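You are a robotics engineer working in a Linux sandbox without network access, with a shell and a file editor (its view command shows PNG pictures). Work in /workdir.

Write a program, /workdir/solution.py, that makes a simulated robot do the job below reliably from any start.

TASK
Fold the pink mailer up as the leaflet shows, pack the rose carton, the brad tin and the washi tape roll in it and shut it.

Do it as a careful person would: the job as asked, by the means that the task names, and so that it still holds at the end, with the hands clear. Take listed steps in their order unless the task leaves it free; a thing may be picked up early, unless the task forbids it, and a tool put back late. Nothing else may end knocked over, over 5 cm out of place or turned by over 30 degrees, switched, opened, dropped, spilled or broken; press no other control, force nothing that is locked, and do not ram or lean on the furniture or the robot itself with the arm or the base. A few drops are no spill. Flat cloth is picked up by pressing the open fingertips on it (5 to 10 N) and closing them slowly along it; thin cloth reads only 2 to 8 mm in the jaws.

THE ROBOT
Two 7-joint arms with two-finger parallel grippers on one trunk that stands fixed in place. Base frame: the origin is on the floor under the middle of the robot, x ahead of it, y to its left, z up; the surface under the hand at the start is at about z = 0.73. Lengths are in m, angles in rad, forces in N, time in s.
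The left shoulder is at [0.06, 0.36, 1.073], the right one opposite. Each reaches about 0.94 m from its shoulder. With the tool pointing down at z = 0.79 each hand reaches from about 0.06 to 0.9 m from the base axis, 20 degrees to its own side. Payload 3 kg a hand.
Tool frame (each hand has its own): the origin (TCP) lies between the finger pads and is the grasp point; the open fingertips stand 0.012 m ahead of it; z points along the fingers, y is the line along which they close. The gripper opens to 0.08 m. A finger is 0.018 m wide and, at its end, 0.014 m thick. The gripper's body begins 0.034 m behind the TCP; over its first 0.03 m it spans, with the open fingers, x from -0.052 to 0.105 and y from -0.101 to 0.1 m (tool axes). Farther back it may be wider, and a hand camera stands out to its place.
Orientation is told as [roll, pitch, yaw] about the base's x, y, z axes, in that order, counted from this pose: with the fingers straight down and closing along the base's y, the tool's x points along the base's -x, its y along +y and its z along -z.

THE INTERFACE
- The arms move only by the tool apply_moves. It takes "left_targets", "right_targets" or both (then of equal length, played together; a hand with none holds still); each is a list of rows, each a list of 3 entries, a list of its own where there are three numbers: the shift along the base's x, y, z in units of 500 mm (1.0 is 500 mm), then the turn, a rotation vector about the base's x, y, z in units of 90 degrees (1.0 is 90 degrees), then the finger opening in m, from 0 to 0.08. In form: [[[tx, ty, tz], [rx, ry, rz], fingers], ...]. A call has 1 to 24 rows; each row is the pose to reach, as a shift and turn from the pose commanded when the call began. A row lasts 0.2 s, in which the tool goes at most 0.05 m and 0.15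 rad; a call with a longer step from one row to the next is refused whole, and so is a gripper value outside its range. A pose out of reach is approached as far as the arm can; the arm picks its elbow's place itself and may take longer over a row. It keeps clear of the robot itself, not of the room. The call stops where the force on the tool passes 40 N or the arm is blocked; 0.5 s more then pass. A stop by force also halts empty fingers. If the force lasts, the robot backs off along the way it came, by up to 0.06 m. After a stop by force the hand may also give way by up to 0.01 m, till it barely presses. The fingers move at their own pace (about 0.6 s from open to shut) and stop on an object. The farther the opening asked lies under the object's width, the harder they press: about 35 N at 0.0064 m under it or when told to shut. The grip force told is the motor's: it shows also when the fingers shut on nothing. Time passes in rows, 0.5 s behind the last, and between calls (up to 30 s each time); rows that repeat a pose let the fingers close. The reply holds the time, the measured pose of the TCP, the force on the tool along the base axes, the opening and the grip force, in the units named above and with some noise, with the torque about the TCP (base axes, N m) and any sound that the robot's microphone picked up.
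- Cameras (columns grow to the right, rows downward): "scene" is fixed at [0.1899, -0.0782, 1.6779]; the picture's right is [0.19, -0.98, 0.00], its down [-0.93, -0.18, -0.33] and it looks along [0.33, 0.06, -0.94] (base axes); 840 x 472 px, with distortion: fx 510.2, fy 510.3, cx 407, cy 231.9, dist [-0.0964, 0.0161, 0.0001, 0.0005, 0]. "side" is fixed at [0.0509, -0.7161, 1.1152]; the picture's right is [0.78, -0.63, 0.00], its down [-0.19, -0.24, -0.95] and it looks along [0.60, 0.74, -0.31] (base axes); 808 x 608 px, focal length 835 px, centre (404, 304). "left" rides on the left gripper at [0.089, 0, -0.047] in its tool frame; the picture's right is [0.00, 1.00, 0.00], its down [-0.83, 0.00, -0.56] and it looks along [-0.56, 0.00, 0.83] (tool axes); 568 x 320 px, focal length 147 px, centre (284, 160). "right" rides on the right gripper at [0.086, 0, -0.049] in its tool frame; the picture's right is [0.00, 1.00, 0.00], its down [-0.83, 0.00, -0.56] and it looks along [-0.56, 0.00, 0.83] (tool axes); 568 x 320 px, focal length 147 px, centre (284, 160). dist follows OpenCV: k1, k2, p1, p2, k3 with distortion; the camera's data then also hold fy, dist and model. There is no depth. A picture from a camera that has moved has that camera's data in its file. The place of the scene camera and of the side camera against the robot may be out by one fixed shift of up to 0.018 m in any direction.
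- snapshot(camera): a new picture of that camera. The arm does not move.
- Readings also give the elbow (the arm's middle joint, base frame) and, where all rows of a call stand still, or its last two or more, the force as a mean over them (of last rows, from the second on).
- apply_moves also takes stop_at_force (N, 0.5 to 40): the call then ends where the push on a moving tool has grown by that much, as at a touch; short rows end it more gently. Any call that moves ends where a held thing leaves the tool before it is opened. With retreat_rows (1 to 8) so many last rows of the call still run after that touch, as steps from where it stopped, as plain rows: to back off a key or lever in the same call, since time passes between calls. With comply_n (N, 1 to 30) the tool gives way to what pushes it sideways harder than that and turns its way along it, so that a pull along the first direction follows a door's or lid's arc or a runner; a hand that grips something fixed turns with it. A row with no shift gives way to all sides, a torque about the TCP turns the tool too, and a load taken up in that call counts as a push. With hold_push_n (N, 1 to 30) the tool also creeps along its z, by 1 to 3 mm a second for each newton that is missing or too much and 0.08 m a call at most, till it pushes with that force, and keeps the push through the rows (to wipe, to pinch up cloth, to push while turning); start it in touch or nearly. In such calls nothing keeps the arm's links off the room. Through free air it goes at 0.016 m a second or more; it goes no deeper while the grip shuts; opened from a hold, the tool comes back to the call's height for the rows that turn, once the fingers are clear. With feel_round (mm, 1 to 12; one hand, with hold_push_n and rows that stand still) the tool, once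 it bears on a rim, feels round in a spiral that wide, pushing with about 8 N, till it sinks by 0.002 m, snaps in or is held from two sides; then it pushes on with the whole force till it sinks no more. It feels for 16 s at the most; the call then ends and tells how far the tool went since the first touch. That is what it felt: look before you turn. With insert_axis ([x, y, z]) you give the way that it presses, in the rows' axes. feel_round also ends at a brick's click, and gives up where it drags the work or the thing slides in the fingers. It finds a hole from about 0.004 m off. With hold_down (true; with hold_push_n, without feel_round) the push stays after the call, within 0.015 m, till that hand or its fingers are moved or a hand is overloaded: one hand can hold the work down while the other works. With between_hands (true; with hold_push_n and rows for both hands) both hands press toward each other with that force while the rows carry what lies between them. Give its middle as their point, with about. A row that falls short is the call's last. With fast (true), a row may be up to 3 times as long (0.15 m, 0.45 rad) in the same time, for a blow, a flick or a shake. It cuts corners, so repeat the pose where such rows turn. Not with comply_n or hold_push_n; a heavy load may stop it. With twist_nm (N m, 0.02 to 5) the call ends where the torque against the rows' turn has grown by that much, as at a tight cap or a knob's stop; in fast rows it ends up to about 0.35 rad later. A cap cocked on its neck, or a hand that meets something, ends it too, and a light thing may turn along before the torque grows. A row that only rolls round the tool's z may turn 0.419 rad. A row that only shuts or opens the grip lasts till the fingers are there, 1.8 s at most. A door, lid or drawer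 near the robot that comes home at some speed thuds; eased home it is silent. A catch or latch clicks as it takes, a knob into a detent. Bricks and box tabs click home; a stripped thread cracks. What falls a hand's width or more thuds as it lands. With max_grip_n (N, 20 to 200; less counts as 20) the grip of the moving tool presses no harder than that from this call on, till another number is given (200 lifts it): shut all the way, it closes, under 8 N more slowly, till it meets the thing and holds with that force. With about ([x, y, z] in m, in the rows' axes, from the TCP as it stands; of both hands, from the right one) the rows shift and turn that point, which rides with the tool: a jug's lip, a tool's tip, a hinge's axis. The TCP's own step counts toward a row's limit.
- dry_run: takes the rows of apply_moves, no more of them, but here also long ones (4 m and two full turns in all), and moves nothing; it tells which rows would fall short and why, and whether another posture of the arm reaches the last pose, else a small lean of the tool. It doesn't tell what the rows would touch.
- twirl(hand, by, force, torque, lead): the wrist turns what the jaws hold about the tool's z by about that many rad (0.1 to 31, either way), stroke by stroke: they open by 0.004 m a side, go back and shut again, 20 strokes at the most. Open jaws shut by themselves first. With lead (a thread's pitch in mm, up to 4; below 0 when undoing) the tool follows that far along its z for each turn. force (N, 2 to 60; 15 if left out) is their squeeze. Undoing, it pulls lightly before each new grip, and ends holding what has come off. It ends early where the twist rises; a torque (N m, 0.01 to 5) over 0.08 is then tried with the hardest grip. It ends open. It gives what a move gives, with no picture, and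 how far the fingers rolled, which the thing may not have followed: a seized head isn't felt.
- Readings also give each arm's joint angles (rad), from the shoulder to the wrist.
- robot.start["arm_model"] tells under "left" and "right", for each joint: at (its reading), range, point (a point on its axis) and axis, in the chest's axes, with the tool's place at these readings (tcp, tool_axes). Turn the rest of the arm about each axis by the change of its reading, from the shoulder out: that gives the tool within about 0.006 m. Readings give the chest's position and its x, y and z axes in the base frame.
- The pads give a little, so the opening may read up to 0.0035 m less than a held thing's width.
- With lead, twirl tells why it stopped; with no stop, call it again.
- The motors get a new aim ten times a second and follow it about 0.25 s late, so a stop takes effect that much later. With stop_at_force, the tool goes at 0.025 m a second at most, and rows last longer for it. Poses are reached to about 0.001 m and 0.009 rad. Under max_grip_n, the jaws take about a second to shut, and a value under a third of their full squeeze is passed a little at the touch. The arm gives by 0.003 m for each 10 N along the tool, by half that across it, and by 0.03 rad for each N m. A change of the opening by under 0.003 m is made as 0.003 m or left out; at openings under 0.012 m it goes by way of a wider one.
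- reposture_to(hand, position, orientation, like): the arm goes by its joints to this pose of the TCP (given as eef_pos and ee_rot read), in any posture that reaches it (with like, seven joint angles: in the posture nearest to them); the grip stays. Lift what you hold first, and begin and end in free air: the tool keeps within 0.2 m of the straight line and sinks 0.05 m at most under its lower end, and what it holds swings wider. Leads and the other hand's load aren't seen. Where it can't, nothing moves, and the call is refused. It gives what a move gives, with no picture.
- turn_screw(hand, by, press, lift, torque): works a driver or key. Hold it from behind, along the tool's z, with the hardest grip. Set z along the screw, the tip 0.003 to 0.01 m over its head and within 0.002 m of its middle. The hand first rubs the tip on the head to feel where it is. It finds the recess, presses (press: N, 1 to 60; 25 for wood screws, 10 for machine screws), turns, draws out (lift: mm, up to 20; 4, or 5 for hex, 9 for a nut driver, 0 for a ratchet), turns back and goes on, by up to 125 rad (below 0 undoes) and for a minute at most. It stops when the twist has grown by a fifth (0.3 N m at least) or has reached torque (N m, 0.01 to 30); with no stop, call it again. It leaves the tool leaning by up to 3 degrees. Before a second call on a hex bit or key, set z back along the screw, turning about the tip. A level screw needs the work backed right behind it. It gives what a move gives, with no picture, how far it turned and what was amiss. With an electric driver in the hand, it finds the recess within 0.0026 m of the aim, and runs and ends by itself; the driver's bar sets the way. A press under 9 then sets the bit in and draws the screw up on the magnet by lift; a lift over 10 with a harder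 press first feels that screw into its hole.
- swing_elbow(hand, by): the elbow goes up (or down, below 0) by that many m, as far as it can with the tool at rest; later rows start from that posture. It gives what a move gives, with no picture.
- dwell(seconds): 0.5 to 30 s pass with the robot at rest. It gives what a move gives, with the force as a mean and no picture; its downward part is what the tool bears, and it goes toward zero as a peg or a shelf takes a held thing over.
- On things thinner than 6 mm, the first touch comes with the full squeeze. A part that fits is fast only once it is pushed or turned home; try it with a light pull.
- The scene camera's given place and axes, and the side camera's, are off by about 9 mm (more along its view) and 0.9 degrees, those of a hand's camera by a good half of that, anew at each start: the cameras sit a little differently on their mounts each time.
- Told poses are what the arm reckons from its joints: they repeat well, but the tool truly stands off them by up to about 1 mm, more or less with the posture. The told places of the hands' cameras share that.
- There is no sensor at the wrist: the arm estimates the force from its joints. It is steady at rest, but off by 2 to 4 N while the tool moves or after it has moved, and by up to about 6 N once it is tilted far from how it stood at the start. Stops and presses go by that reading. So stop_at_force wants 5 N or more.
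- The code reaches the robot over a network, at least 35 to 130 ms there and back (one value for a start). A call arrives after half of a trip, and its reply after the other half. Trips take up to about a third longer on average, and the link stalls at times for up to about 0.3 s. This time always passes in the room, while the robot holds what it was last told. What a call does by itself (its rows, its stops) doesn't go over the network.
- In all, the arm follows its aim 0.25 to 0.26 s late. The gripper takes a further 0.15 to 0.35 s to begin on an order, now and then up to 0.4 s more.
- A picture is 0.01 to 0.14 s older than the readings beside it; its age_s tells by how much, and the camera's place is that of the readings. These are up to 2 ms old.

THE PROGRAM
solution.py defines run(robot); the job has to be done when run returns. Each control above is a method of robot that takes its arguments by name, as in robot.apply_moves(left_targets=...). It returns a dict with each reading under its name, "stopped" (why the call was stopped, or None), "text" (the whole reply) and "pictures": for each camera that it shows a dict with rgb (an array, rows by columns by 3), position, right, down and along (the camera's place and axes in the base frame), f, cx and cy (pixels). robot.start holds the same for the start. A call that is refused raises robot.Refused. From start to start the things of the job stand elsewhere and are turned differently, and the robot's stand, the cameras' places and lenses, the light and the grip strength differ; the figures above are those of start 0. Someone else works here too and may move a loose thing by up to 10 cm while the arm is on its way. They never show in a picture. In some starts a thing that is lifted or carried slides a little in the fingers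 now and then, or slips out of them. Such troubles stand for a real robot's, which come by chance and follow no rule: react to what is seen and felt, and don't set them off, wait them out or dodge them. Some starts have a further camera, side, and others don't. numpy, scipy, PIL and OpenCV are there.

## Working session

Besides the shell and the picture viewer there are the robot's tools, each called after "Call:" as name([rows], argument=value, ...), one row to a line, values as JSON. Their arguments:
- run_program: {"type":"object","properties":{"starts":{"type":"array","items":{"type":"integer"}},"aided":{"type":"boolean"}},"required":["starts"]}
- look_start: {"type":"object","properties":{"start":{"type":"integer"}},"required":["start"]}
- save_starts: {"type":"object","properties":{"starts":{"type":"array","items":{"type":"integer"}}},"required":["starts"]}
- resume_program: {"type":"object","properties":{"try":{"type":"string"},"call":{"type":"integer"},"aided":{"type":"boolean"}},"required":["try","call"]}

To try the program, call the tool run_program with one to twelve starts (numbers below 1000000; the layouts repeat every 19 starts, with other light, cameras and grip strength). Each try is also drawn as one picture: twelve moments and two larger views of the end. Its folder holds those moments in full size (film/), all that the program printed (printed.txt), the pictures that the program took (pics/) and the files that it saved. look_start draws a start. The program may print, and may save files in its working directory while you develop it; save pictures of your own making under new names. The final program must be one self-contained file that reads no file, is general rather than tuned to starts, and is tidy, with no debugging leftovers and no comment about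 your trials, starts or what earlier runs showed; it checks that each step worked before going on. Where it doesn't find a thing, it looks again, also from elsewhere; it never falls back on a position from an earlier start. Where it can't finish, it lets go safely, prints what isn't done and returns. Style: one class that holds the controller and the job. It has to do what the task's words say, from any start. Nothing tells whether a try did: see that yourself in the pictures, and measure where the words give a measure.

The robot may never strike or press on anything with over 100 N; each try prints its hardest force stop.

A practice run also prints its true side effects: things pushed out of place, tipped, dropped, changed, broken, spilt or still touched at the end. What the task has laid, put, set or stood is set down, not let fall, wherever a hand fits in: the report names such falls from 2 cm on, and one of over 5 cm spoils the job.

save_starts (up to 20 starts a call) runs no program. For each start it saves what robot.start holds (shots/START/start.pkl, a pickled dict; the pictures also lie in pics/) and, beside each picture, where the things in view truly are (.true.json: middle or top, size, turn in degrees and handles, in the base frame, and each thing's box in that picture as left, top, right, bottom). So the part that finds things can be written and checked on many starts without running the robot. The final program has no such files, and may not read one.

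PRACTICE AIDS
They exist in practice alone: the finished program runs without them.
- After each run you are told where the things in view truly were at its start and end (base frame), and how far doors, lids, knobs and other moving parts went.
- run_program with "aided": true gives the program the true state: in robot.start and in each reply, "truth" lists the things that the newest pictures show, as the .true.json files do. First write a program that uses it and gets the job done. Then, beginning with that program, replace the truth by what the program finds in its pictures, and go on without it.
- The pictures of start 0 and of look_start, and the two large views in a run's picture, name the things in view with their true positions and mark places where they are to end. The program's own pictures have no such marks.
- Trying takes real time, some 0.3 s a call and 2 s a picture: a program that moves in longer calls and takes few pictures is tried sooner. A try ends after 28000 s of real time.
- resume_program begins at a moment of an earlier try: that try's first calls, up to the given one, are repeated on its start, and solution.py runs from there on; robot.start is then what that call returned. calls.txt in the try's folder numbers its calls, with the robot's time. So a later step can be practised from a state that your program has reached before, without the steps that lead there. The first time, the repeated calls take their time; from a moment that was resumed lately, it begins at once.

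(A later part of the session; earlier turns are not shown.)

```bash
cd /workdir && wc -l src/*.py && cat src/1_geometry.py src/2_control.py
```

```text
  149 src/1_geometry.py
  164 src/2_control.py
  333 src/3_vision.py
   49 src/4_things.py
  349 src/5_fold.py
  167 src/6_shut.py
   70 src/7_run.py
 1281 total
"""Fold the pink mailer as its leaflet shows, pack three things in it and shut it.

Lengths are in mm and angles in degrees. The world frame is the robot's base frame with z = 0 on the table.
The box frame has its origin under the middle of the mailer's floor, X to its right and Y toward its lid.
A pose is a tuple of the TCP's place, the tool's axes and the opening of the jaws.
"""
import re

import cv2
import numpy as np
from scipy.spatial.transform import Rotation

TABLE_HEIGHT = 0.73
HANDS = ('left', 'right')
SIDES = {-1: 'left', 1: 'right'}
DOWN = np.diag([-1., 1., -1.])
FLIP_X, FLIP_Y = np.diag([-1., 1., 1.]), np.diag([1., -1., 1.])
interp = np.interp


def vec(*values):
    return np.array(values, float)


def sin(degrees):
    return np.sin(np.radians(degrees))


def cos(degrees):
    return np.cos(np.radians(degrees))


def about(axis, degrees):
    cross = np.array([[0, -axis[2], axis[1]], [axis[2], 0, -axis[0]], [-axis[1], axis[0], 0]])
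    return np.eye(3) + sin(degrees) * cross + (1 - cos(degrees)) * cross @ cross


def rx(degrees):
    return about((1, 0, 0), degrees)


def ry(degrees):
    return about((0, 1, 0), degrees)


def rz(degrees):
    return about((0, 0, 1), degrees)


def turn_between(start, end):
    """The rotation vector, in rad, from one orientation to another."""
    return Rotation.from_matrix(end @ start.T).as_rotvec()


def wrap(degrees, period=360):
    return (degrees + period / 2) % period - period / 2


def sweep(start, end, step):
    """Evenly spaced values after start, up to end."""
    return list(np.linspace(start, end, int(abs(end - start) / step) + 2)[1:])


def touching(point, axes, spot, opening):
    """The pose that puts a spot of the hand, given in the tool frame, on a point."""
    return vec(*point) - axes @ vec(*spot), axes, opening


def shifted(pose, x=0., y=0., z=0.):
    return pose[0] + vec(x, y, z), pose[1], pose[2]


def drawn_back(pose, distance):
    return pose[0] - distance * pose[1][:, 2], pose[1], pose[2]


def settling(pose, depth):
    """Poses that come down to a surface ever more slowly, and end so far under it."""
    return [shifted(pose, z=height) for height in [40, 22, 12, 7, 4] + sweep(4, -depth, .8)]


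def jaws(pose, *openings):
    """The same pose with each of these openings."""
    return [(pose[0], pose[1], opening) for opening in openings]


def cut_pattern():
    """Each panel of the flat blank: its parent, a point on its crease, the way it extends, and its outline."""
    def flip(outline, x, y=1):
        return [(a * x, b * y) for a, b in outline]

    ear = [(80, 54), (126.3, 54.5), (126.3, 86), (102, 101.8), (80, 101.8)]
    wing = [(72, 108), (85, 112), (97, 120), (107, 132), (115, 150), (115, 181.5), (72, 198)]
    tuck = [(68, 204), (68, 232), (62, 244), (50, 250)]
    inner = [(143, 48), (194, 46), (194, 8), (197, 8)]
    panels = {
        'floor': (None, None, None, [(-83.2, -51.5), (83.2, -51.5), (83.2, 51.5), (-83.2, 51.5)]),
        'front': ('floor', (0, -51.5), (0, -1), [(-80, -51.5), (-80, -104), (80, -104), (80, -51.5)]),
        'back': ('floor', (0, 51.5), (0, 1), [(-80, 51.5), (-80, 104.4), (80, 104.4), (80, 51.5)]),
        'lid': ('back', (0, 104.4), (0, 1), [(-72, 104.4), (-72, 204), (72, 204), (72, 104.4)]),
        'tuck': ('lid', (0, 204), (0, 1), tuck + flip(tuck, -1)[::-1]),
    }
    for side, name in SIDES.items():
        for part, parent, crease, outline in (
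                ('front ear', 'front', 80, flip(ear, 1, -1)),
                ('back ear', 'back', 80, ear),
                ('wing', 'lid', 72, wing),
                ('outer', 'floor', 83.2, [(83.2, -52), (136.2, -52), (136.2, 52), (83.2, 52)]),
                ('top', f'{name} outer', 136.2, [(136.2, -50), (143, -49), (143, 49), (136.2, 50)]),
                ('inner', f'{name} top', 143, inner + flip(inner, 1, -1)[::-1])):
            panels[f'{name} {part}'] = (parent, (side * crease, 0), (side, 0), flip(outline, side))
    return panels


PANELS = cut_pattern()
CARD = 3.
SIDE_CHAIN = (53, 6.8, 51)
LID_CHAIN = (53, 99.6, 46)
THINGS = {'rose carton': (54, 40, 21), 'brad tin': (44, 44, 20), 'washi tape roll': (44, 44, 20)}


def panel_frames(folds):
    """For each panel, the rotation and shift that take it from the flat blank to these fold angles."""
    frames = {'floor': (np.eye(3), np.zeros(3))}
    for name, (parent, crease, way, _) in PANELS.items():
        if parent:
            turn, pivot = about((way[1], -way[0], 0), folds.get(name, 0)), vec(*crease, CARD / 2)
            axes, shift = frames[parent]
            frames[name] = (axes @ turn, shift + axes @ (pivot - turn @ pivot))
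    return frames


def on_panel(name, folds, point):
    axes, shift = panel_frames(folds)[name]
    return axes @ vec(*point) + shift


def chain_end(lengths, angles, tilt=90, below=0., squeeze=0.):
    """Where a fingertip bears on the end of a chain of panels, as (outward, up) from the chain's first crease.

    The finger leans by tilt; its tip lies so far below the card's end and presses into it by squeeze."""
    point, heading = vec(0, CARD / 2), 0
    for length, angle in zip(lengths, angles):
        heading += angle
        point = point + length * vec(cos(heading), sin(heading))
    along, finger = vec(cos(heading), sin(heading)), max(heading, 90 - tilt)
    return point + CARD / 2 * vec(along[1], -along[0]) - below * vec(cos(finger), sin(finger)) - squeeze * along


class MailerPacker:
    """Drives both arms, keeps track of the mailer in the cameras, and does the job step by step."""

    def __init__(self, robot):
        self.robot = robot
        self.reading = robot.start
        self.arms = robot.start['arm_model']
        self.chest = vec(*robot.start['chest position'])
        self.aim = {hand: self.measured(hand) for hand in HANDS}
        self.mounts = {camera: np.zeros(6) for camera in HANDS + ('scene',)}
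        self.box = None
        self.folds = {name: 0. for name in PANELS if name != 'floor'}
        self.holder = None
        self.grip_box = None
        self.grip_angle = None
        self.pressing = None
        self.clicked = False
        self.locked = set()
        self.obstacles = None
        self.board = None
        self.contents = {}
        self.pattern, self.rim = self.sample_pattern()

    # ------------------------------------------------------------------ arm control

    def measured(self, hand):
        place = (vec(*self.reading[f'{hand}_eef_pos']) - vec(0, 0, TABLE_HEIGHT)) * 1000
        axes = Rotation.from_euler('xyz', self.reading[f'{hand}_ee_rot']).as_matrix() @ DOWN
        return place, axes, self.reading[f'{hand}_opening'] * 1000

    def force(self, hand):
        return vec(*self.reading[f'{hand}_ft_force'])

    def relax(self, *hands):
        """Note that these hands are now told to stay where they are."""
        for hand in hands:
            self.aim[hand] = self.measured(hand)[:2] + self.aim[hand][2:]

    def world(self, pose, side=1, box=None):
        """A pose in the box frame, mirrored for the box's left side, in the world frame."""
        x, y, yaw = self.box if box is None else box
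        place, axes, opening = pose
        if side < 0:
            place, axes = FLIP_X @ place, FLIP_X @ axes @ FLIP_Y
        return vec(x, y, 0) + rz(yaw) @ place, rz(yaw) @ axes, opening

    def plan_rows(self, paths, step, turn_step):
        """Cut the hands' paths into rows that are short enough."""
        rows, last = [], {hand: self.aim[hand] for hand in paths}
        for poses in zip(*paths.values()):
            goal = dict(zip(paths, poses))
            turns = {hand: turn_between(last[hand][1], goal[hand][1]) for hand in paths}
            count = max(int(max(np.linalg.norm(goal[hand][0] - last[hand][0]) / step,
                                np.degrees(np.linalg.norm(turns[hand])) / turn_step)) + 1 for hand in paths)
            for share in np.arange(1, count + 1) / count:
                rows.append({hand: (last[hand][0] + share * (goal[hand][0] - last[hand][0]),
                                    Rotation.from_rotvec(share * turns[hand]).as_matrix() @ last[hand][1],
                                    goal[hand][2]) for hand in paths})
            last = goal
        return rows

    def move(self, paths, step=45, turn_step=8, **options):
        """Take one or both hands through lists of world poses. Raises where an arm is stopped or falls short."""
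        rows, resumed = self.plan_rows(paths, step, turn_step), 0
        while rows:
            batch = rows[:-(-len(rows) // -(-len(rows) // 24))]
            targets = {f'{hand}_targets': [
                [((row[hand][0] - self.aim[hand][0]) / 500).tolist(),
                 (turn_between(self.aim[hand][1], row[hand][1]) / (np.pi / 2)).tolist(),
                 float(np.clip(row[hand][2], 0, 80)) / 1000] for row in batch] for hand in batch[0]}
            self.reading = self.robot.apply_moves(**targets, **options)
            self.aim.update(batch[-1])
            self.clicked |= 'click' in self.reading['text']
            stopped = self.reading['stopped']
            if not stopped:
                rows = rows[len(batch):]
                if any(np.linalg.norm(self.measured(hand)[0] - self.aim[hand][0]) > 16 for hand in batch[0]):
                    raise RuntimeError('an arm fell short of its aim')
                continue
            wanted = dict(self.aim)
            self.relax(*HANDS)
            resumed += 1
            if 'left the tool' not in stopped or resumed > 8:
                raise RuntimeError(stopped)
            # Card that slides out from between the pads ends a call, and takes the push off both hands.
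            row = re.search(r'row (\d+)', stopped)
            rest = rows[int(row.group(1)) - 1 if row else len(batch) - 1:]
            hands = [hand for hand in HANDS if hand != self.pressing]
            rows = self.plan_rows({hand: [r.get(hand, wanted[hand]) for r in rest] for hand in hands}, step, turn_step)

    def go(self, hand, poses, side=1, **options):
        """Take one hand through poses in the box frame."""
        self.move({hand: [self.world(pose, side) for pose in poses]}, **options)

    def lift(self, hand, height, **options):
        self.move({hand: [shifted(self.aim[hand], z=height)]}, **options)

    def press_down(self, hand, wanted, reach, step=1.):
        """Lower a hand in small steps till it reads this upward force. Tells whether it does."""
        for _ in range(int(reach / step)):
            if self.force(hand)[2] < wanted:
                self.lift(hand, -step)
        return self.force(hand)[2] >= wanted

    def arm_at(self, hand, joints):
        """The TCP, the tool's axes, and a point and the axis of each joint, at these joint angles."""
        model = self.arms[hand]
        turn, shift, points, axes = np.eye(3), self.chest.copy(), [], []
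        for point, axis, angle in zip(np.array(model['point']), np.array(model['axis']), joints - model['at']):
            axis = axis / np.linalg.norm(axis)
            points.append(turn @ point + shift)
            axes.append(turn @ axis)
            joint = about(axis, np.degrees(angle))
            shift, turn = shift + turn @ (point - joint @ point), turn @ joint
        tool = Rotation.from_matrix(np.transpose(model['tool_axes'])).as_matrix()
        return turn @ model['tcp'] + shift, turn @ tool, np.array(points), np.array(axes)

    def elbow_swing(self, hand, joints):
        """How far the elbow is swung outward from above the line from shoulder to wrist."""
        points = self.arm_at(hand, joints)[2]
        line = (points[5] - points[0]) / np.linalg.norm(points[5] - points[0])
        up = vec(0, 0, 1) - line * line[2]
        out = np.cross(up, line) * (1 if hand == 'left' else -1)
        return np.degrees(np.arctan2((points[3] - points[0]) @ out, (points[3] - points[0]) @ up))

    def joints_for(self, hand, place, axes, swing):
        """Joint angles for a TCP pose in the base frame, with the elbow swung out, found from a plain posture."""
        joints = vec(.1, .4, 0, 2.2, 0, .6, 0)
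        first_place, first_axes = self.arm_at(hand, joints)[:2]
        first_swing, turn = self.elbow_swing(hand, joints), turn_between(first_axes, axes)
        for share in np.arange(1, 9) / 8:
            goal_place = first_place + share * (place - first_place)
            goal_axes = Rotation.from_rotvec(share * turn).as_matrix() @ first_axes
            goal_swing = first_swing + min(1, 2 * share) * (swing - first_swing)
            for _ in range(25):
                tcp, tool, points, hinges = self.arm_at(hand, joints)
                now = self.elbow_swing(hand, joints)
                error = np.r_[goal_place - tcp, .3 * turn_between(tool, goal_axes), .003 * (goal_swing - now)]
                if np.linalg.norm(error) < (3e-4 if share == 1 else 5e-3):
                    break
                slope = [30 * (self.elbow_swing(hand, joints + 1e-4 * unit) - now) for unit in np.eye(7)[:4]]
                jacobian = np.vstack([np.cross(hinges, tcp - points).T, .3 * hinges.T, slope + [0, 0, 0]])
                change = jacobian.T @ np.linalg.solve(jacobian @ jacobian.T + 1e-4 * np.eye(7), error)
                joints = joints + change * min(1, .3 / np.abs(change).max())
        middle = np.mean(self.arms[hand]['range'][6])
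        joints[6] = middle + wrap(joints[6] - middle, 2 * np.pi)
        return joints

    def swing_to(self, hand, pose, swing=45):
        """Go through free air to a world pose, with the elbow out so that the forearms keep apart."""
        place = pose[0] / 1000 + vec(0, 0, TABLE_HEIGHT)
        try:
            self.reading = self.robot.reposture_to(
                hand=hand, position=place.tolist(),
                orientation=Rotation.from_matrix(pose[1] @ DOWN).as_euler('xyz').tolist(),
                like=self.joints_for(hand, place, pose[1], swing).tolist())
        except self.robot.Refused as refusal:
            raise RuntimeError(str(refusal)) from None
        self.relax(hand)
        if self.reading['stopped']:
            self.relax(*HANDS)
            raise RuntimeError(self.reading['stopped'])
        self.move({hand: [pose]})
```

```bash
cd /workdir && cat src/3_vision.py
```

```text
    # ------------------------------------------------------------------ pictures

    def picture(self, camera):
        """A new picture, with its camera's place, colour maps, and a mask of what the hands leave in view."""
        shot = self.robot.snapshot(camera=camera)['pictures'][camera]
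        rgb = cv2.GaussianBlur(shot['rgb'].astype(np.float32), (0, 0), .7)
        red, green, blue = np.log(rgb + 8).transpose(2, 0, 1)
        view = {
            'camera': camera, 'rgb': rgb, 'warm': red - green, 'cool': blue - green,
            'place': (vec(*shot['position']) - vec(0, 0, TABLE_HEIGHT)) * 1000,
            'axes': np.array([shot['right'], shot['down'], shot['along']], float),
            'focal': vec(shot['f'], shot.get('fy', shot['f'])), 'middle': vec(shot['cx'], shot['cy']) - .5,
            'lens': shot.get('dist'), 'hands': {hand: self.measured(hand) for hand in HANDS},
        }
        pinkness = np.minimum(view['warm'], .75 * view['warm'] + 2.5 * view['cool'])
        view['pink'] = np.clip((pinkness + .02) / .16, 0, 1) * (view['cool'] < .1 + .5 * view['warm'])
        view['rosy'] = rgb @ np.float32([1, -2.5, 1.5])
        view['open'] = self.hand_mask(view)
        return view

    def camera_pose(self, view, mounts=None):
        correction = (mounts or self.mounts)[view['camera']]
        axes = Rotation.from_rotvec(correction[3:], degrees=True).as_matrix() @ view['axes']
        return view['place'] + correction[:3] @ view['axes'], axes

    def project(self, view, points, mounts=None):
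        """The pixels of world points, and their depths."""
        place, axes = self.camera_pose(view, mounts)
        local = (points - place) @ axes.T
        flat = local[..., :2] / np.maximum(local[..., 2:], 1)
        if view['lens'] is not None:
            k1, k2, _, _, k3 = view['lens']
            square = np.minimum((flat ** 2).sum(-1, keepdims=True), 1.5)
            flat = flat * (1 + k1 * square + k2 * square ** 2 + k3 * square ** 3)
        return view['middle'] + view['focal'] * flat, local[..., 2]

    @staticmethod
    def sample(image, pixels):
        pixels = np.clip(pixels, -1e4, 1e4).astype(np.float32)
        return cv2.remap(image, pixels[..., 0], pixels[..., 1], cv2.INTER_LINEAR)

    def hand_mask(self, view):
        mask = np.ones(view['pink'].shape, np.float32)
        for hand, (place, axes, opening) in view['hands'].items():
            blocks = [((-34, -105, -100), (34, 105, -31))]
            for sign in (-1, 1):
                blocks += [((-12, sign * (opening / 2 - 3), -12), (12, sign * (opening / 2 + 20), 15)),
                           ((-14, sign * (opening / 2 - 3), -34), (14, sign * (opening / 2 + 30), -8))]
            if hand != view['camera']:
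                blocks += [((-58, -55, -330), (55, 55, -56)), ((30, -22, -92), (115, 22, -36))]
            for low, high in blocks:
                points = np.stack(np.meshgrid(*np.linspace(low, high, 5).T), -1).reshape(-1, 3)
                pixels, depth = self.project(view, points @ axes.T + place)
                if (depth > 15).sum() > 2:
                    cv2.fillConvexPoly(mask, cv2.convexHull(pixels[depth > 15].astype(np.int32)), 0)
        return mask

    def from_above(self, view, key, middle, size, cell, height=0.):
        """One of a picture's maps on a level plane (rows along y, columns along x), and where it is seen."""
        xs, ys = (middle[i] + cell * np.arange(-int(size[i] / 2 / cell), int(size[i] / 2 / cell) + 1) for i in (0, 1))
        grid = np.dstack([*np.meshgrid(xs, ys), np.full((len(ys), len(xs)), height)])
        pixels, depth = self.project(view, grid)
        return self.sample(view[key], pixels), (self.sample(view['open'], pixels) > .99) & (depth > 20), grid

    def vantage(self, hand, middle, apart=125, height=200, turn=0):
        """A pose from which a hand's camera looks in at a place from that hand's side."""
        sign = 1 if hand == 'left' else -1
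        heading = rz(sign * (90 + turn))
        place = vec(middle[0], middle[1] + sign * apart, height) + heading @ vec(50, 0, 0)
        return place, heading @ ry(13) @ rz(180) @ DOWN, 80

    # ------------------------------------------------------------------ the mailer's model in pictures

    @staticmethod
    def sample_pattern():
        """A map of the flat blank by panel number, and points along the panels' rims with their outward normals."""
        pattern, rim = np.zeros((600, 600), np.uint8), []
        for number, (_, _, _, outline) in enumerate(PANELS.values()):
            corners = np.array(outline, float)
            cv2.fillPoly(pattern, [np.round(corners + 300).astype(np.int32)], number + 1)
            way = np.sign(cv2.contourArea(corners.astype(np.float32), True))
            for start, end in zip(corners, np.roll(corners, -1, 0)):
                length = np.linalg.norm(end - start)
                normal, count = way * vec(end[1] - start[1], start[0] - end[0]) / length, int(length / 5) + 1
                rim += [(number, *(start + (end - start) * (i + .5) / count), *normal) for i in range(count)]
        rim = np.array(rim)
        numbers = rim[:, 0].astype(int)
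        beyond = np.round(rim[:, 1:3] + 1.4 * rim[:, 3:5] + 300).astype(int)
        names = list(PANELS)
        joined = [other > 0 and (PANELS[names[own]][0] == names[other - 1] or PANELS[names[other - 1]][0] == names[own])
                  for own, other in zip(numbers, pattern[beyond[:, 1], beyond[:, 0]])]
        return pattern, {'panel': numbers, 'point': np.c_[rim[:, 1:3], np.full(len(rim), CARD / 2)],
                         'normal': np.c_[rim[:, 3:5], np.zeros(len(rim))], 'crease': np.array(joined)}

    @staticmethod
    def placed_panels(box, folds):
        frames, heading = panel_frames(folds).values(), rz(box[2])
        return (np.array([heading @ axes for axes, _ in frames]),
                np.array([heading @ shift for _, shift in frames]) + vec(box[0], box[1], 0))

    def silhouette(self, view, panels, shrink=1):
        numbers = self.rim['panel']
        points = np.einsum('nij,nj->ni', panels[0][numbers], self.rim['point']) + panels[1][numbers]
        pixels, depth = self.project(view, points)
        pixels = (np.clip((pixels + .5) / shrink - .5, -2000, 2000) * 8).astype(np.int32)
        mask = np.zeros([size // shrink for size in view['pink'].shape], np.uint8)
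        for number in range(len(PANELS)):
            outline = pixels[(numbers == number) & (depth > 10)]
            if len(outline) > 2:
                cv2.fillPoly(mask, [outline], 1, shift=3)
        return mask

    def search_shape(self, views, loose, stray):
        """Bring the model's silhouette over the pink of the pictures, by trying shifts and fold angles."""
        votes = [cv2.resize((2 * view['pink'] - 1) * view['open'], None, fx=.5, fy=.5, interpolation=cv2.INTER_AREA)
                 for view in views]
        expected = dict(self.folds)

        def score(box, folds):
            panels = self.placed_panels(box, folds)
            cover = sum(vote[self.silhouette(view, panels, 2) > 0].sum() for view, vote in zip(views, votes))
            return cover - sum(.6 * abs(folds[name] - expected[name]) for name in loose)

        best = score(self.box, self.folds)
        for size in [size for size in (32, 16, 8, 4, 2) if size <= stray] or [0]:
            for _ in range(8 if size else 0):
                trials = [self.box + sign * size * step for step in np.diag([1, 1, .4]) for sign in (-1, 1)]
                scores = [score(box, self.folds) for box in trials]
                if max(scores) <= best:
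                    break
                best, self.box = max(scores), trials[int(np.argmax(scores))]
            for name in loose if size <= 8 else ():
                angles = self.folds[name] + vec(-7, -3, 3, 7)
                if size in (8, 0) or size == stray:
                    angles = np.r_[angles, np.arange(-60 if name == 'lid' else 0, 116, 8)]
                for angle in angles:
                    trial = score(self.box, {**self.folds, name: angle})
                    if trial > best:
                        best, self.folds[name] = trial, angle

    def visible_rim(self, view, panels):
        """The rim points at which a picture should change from pink to something else."""
        numbers, eye = self.rim['panel'], self.camera_pose(view)[0]
        eyes = np.einsum('nji,nj->ni', panels[0], eye - panels[1])
        sight = eyes[numbers] - self.rim['point']
        sight /= np.linalg.norm(sight, axis=1, keepdims=True)
        facing = np.sign(sight[:, 2:]) * vec(0, 0, 1)
        toward = (sight * self.rim['normal']).sum(1, keepdims=True)
        round_fold = self.rim['normal'] * np.abs(sight[:, 2:]) - facing * toward
        round_fold /= np.linalg.norm(round_fold, axis=1, keepdims=True) + 1e-9
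        local = self.rim['point'] + CARD / 2 * np.where(self.rim['crease'][:, None], round_fold, facing)

        def placed(points):
            return np.einsum('nij,nj->ni', panels[0][numbers], points) + panels[1][numbers]

        points = placed(local)
        pixels, depth = self.project(view, points)
        tangent = self.project(view, placed(local + np.cross(vec(0, 0, 1), self.rim['normal'])))[0] - pixels
        outward = self.project(view, placed(local + self.rim['normal']))[0] - pixels
        normal = tangent[:, ::-1] * (1, -1) / (np.linalg.norm(tangent, axis=1, keepdims=True) + 1e-9)
        normal *= np.sign((normal * outward).sum(1, keepdims=True))
        seen = (depth > 25) & (np.abs(sight[:, 2]) > .12)
        for offset in (-4, 4):
            seen &= self.sample(view['open'], (pixels + offset * normal)[None])[0] > .99
        for number, (axes, shift, own_eye) in enumerate(zip(*panels, eyes)):
            ray = (points - shift) @ axes - own_eye
            share = (CARD / 2 - own_eye[2]) / np.where(np.abs(ray[:, 2]) < 1e-6, 1e-6, ray[:, 2])
            cells = np.clip(own_eye[:2] + share[:, None] * ray[:, :2] + 300.5, 0, 599).astype(int)
            seen &= ~((numbers != number) & (share > 0) & ((1 - share) * depth > 2.5)
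                      & (self.pattern[cells[:, 1], cells[:, 0]] == number + 1))
        mask = self.silhouette(view, panels)
        outline = self.sample(mask, (pixels + 3 * normal)[None])[0] == 0
        cut_face = ~self.rim['crease'] & (toward[:, 0] * CARD * view['focal'][0] > 1.2 * depth)
        keep = np.flatnonzero(seen & (outline | cut_face))
        return {'index': keep, 'local': local[keep], 'pixel': pixels[keep], 'normal': normal[keep],
                'weight': np.where(outline[keep], 1, .4)}

    def match_rim(self, view, panels, reach):
        """The visible rim points, each with the nearby place where the pink of the picture ends."""
        rim = self.visible_rim(view, panels)
        if not len(rim['index']):
            return None
        steps = np.arange(-reach - 2, reach + 2.1, .5)
        lines = rim['pixel'][:, None] + steps[:, None] * rim['normal'][:, None]
        along = rim['normal'][:, None, ::-1] * (1, -1)
        pink, rosy = (np.mean([self.sample(view[key], lines + i * along) for i in (-1, 0, 1)], 0)
                      for key in ('pink', 'rosy'))
        drop = pink[:, :-8] - np.minimum(pink[:, 8:], pink[:, 6:-2])
        slope = rosy[:, 2:-6] - rosy[:, 6:-2]
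        merit = np.clip(drop - .3, 0, .5) * np.clip(slope, 0, None) * np.exp(-.5 * (steps[4:-4] / reach) ** 2)
        best, each = np.clip(merit.argmax(1), 1, merit.shape[1] - 2), np.arange(len(merit))
        before, peak, after = (slope[each, best + i] for i in (-1, 0, 1))
        fine = np.clip((after - before) / np.maximum(2 * (2 * peak - before - after), 1e-3), -1.5, 1.5)
        rim['found'] = rim['pixel'] + (steps[4:-4][best] + .5 * fine)[:, None] * rim['normal']
        rim['matched'] = merit[each, best] > .5
        return rim

    def fit_model(self, views, slack, cameras=(), reaches=(8, 5, 3, 2, 2)):
        """Fit the mailer's place, the folds named in slack and these cameras' mounts to the edges in pictures.

        Tells what share of the model's outline was found."""
        names = list(slack)

        def unpack(values):
            mounts = dict(zip(cameras, values[3 + len(names):].reshape(-1, 6)))
            return values[:3], {**self.folds, **dict(zip(names, values[3:]))}, {**self.mounts, **mounts}

        def misses(values):
            box, folds, mounts = unpack(values)
            axes, shifts = self.placed_panels(box, folds)
            parts = []
            for view, rim in matches:
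                numbers = self.rim['panel'][rim['index']]
                points = np.einsum('nij,nj->ni', axes[numbers], rim['local']) + shifts[numbers]
                parts.append(((self.project(view, points, mounts)[0] - rim['found']) * rim['normal']).sum(1))
            return np.concatenate(parts)

        values = np.concatenate([self.box, [self.folds[name] for name in names], *(self.mounts[c] for c in cameras)])
        prior = np.r_[values[:3 + len(names)], np.zeros(6 * len(cameras))]
        spread = np.r_[5, 5, 3, list(slack.values()), [6, 6, 6, .7, .7, .7] * len(cameras)]
        for reach in reaches:
            panels = self.placed_panels(self.box, self.folds)
            matches = [(view, rim) for view in views for rim in [self.match_rim(view, panels, reach)] if rim]
            if not matches:
                return 0.
            weight, matched = (np.concatenate([rim[key] for _, rim in matches]) for key in ('weight', 'matched'))
            miss = misses(values)
            jacobian = np.array([(misses(values + .05 * unit) - miss) / .05 for unit in np.eye(len(values))]).T
            change = np.zeros(len(values))
            for cut in reach * vec(1.5, 1, .8, .7):
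                trust = .5 * weight * matched * np.clip(1 - ((miss + jacobian @ change) / cut) ** 2, 0, 1) ** 2
                change = -np.linalg.solve((jacobian.T * trust) @ jacobian + np.diag(spread ** -2.),
                                          (jacobian.T * trust) @ miss + (values - prior) / spread ** 2)
            values = values + change
            self.box, self.folds, self.mounts = unpack(values)
        return np.average(matched & (np.abs(miss + jacobian @ change) < 1.2), weights=weight)

    def look(self, *loose, stray=8):
        """Measure the mailer with both hands' cameras. The folds named may be far from what is expected."""
        views = [self.picture(hand) for hand in HANDS]
        before = self.box.copy(), dict(self.folds)
        for reach in (stray, 32):
            self.box, self.folds = before[0].copy(), dict(before[1])
            self.search_shape(views, loose, reach)
            if self.fit_model(views, self.slack(loose)) > .5:
                return
        self.box, self.folds = before
        raise RuntimeError('the mailer is not seen as expected')

    def slack(self, loose):
        """How far each fold may be off: little while it is still flat or is locked in the box."""
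        locked = [name for side, hand in SIDES.items() if self.latched(side) for name in self.folds
                  if name in ('front', 'back') or name.startswith(hand) and 'wing' not in name]
        return {name: 10 if name in loose else 1 if name in locked or abs(angle) < 3 else 4
                for name, angle in self.folds.items()}

    def latched(self, side):
        return side in self.locked

    # ------------------------------------------------------------------ finding the blank and the free table

    def footprint(self, yaw, cell):
        half = int(290 / cell)
        mask = np.zeros((2 * half + 1, 2 * half + 1), np.float32)
        for _, _, _, outline in PANELS.values():
            corners = np.array(outline) @ rz(yaw)[:2, :2].T / cell + half
            cv2.fillPoly(mask, [np.round(corners).astype(np.int32)], 1)
        return mask

    def match_blank(self, views):
        """The place of the flat blank in these pictures, or None."""
        layers = [self.from_above(view, 'pink', (550, -50), (900, 1400), 8, CARD) for view in views]
        pink, grid = np.max([layer * seen for layer, seen, _ in layers], 0), layers[0][2]
        best, box = .55, None
        for yaw in range(-270, 90, 5):
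            shape = self.footprint(yaw, 8)
            kernel = (2 * shape - cv2.dilate(shape, np.ones((7, 7)))) / shape.sum()
            _, score, _, (column, row) = cv2.minMaxLoc(cv2.filter2D(pink, -1, kernel, borderType=cv2.BORDER_CONSTANT))
            if score > best:
                best, box = score, vec(*grid[row, column, :2], yaw)
        return box

    def find_blank(self):
        """Find the flat blank, and learn from pictures of it how the hands' cameras truly sit."""
        for middle in ((470, -130), (430, -250), (500, 0), (470, -130)):
            for hand in HANDS:
                self.swing_to(hand, self.vantage(hand, middle, 170, 300), 40)
            views = [self.picture(camera) for camera in HANDS + ('scene',)]
            self.box = self.match_blank(views)
            if self.box is None:
                continue
            middle = self.world((vec(0, 45, 0), DOWN, 0))[0]
            middle[0] = np.clip(middle[0], 450, 540)
            for turn in (65, 0, -65):
                self.move({hand: [self.vantage(hand, middle, 130, 220, turn)] for hand in HANDS})
                views += [self.picture(hand) for hand in HANDS]
            self.mounts = {camera: np.zeros(6) for camera in self.mounts}
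            self.search_shape(views[3:], (), 16)
            if self.fit_model(views, {}, tuple(self.mounts), (12, 8, 8, 5, 3, 2, 2)) > .75:
                self.map_table(views)
                return
        raise RuntimeError('the flat mailer was not found')

    def map_table(self, views):
        """Mark what is not bare table, by the vote of several pictures, and find the board with the things on it."""
        against, total, green = 0, 0, 0
        for view in views:
            warm, seen, grid = self.from_above(view, 'warm', (550, -100), (800, 1500), 5)
            cool, light = (self.from_above(view, key, (550, -100), (800, 1500), 5)[0] for key in ('cool', 'rgb'))
            local = np.clip((grid - vec(*self.box[:2], 0)) @ rz(self.box[2]) + 300, 0, 599).astype(int)
            blank, around = (cv2.dilate(self.pattern, np.ones((size, size)))[local[..., 1], local[..., 0]] > 0
                             for size in (25, 70))
            table, light = around & ~blank & seen, light.sum(2)
            if table.sum() < 100:
                continue
            warm, cool = warm - np.median(warm[table]), cool - np.median(cool[table])
            other = (np.hypot(warm, cool) > .16) | (light < .35 * np.median(light[table]))
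            against, total, green = against + (other & seen & ~blank), total + seen, green + (seen & (warm < -.2))
        self.obstacles = cv2.medianBlur((against > .55 * total).astype(np.uint8), 3), grid
        count, _, stats, middles = cv2.connectedComponentsWithStats((green > .5 * total).astype(np.uint8))
        if count > 1:
            self.board = grid[0, 0, :2] + 5 * middles[1 + stats[1:, cv2.CC_STAT_AREA].argmax()]

    def free_spot(self, wish, near, far, left, right):
        """The place nearest to the wish that has so much bare table before, behind, left and right of it."""
        blocked, grid = self.obstacles
        kernel = np.ones(((left + right) // 5 + 1, (near + far) // 5 + 1), np.float32)
        crowding = cv2.filter2D(blocked.astype(np.float32), -1, kernel, anchor=(near // 5, right // 5))
        offset = grid[..., :2] - wish
        cost = 4 * crowding + np.hypot(2 * offset[..., 0], offset[..., 1])
        cost[np.abs(grid[..., 1] - self.box[1]) > 300] = np.inf
        return grid[np.unravel_index(cost.argmin(), cost.shape)][:2]
```

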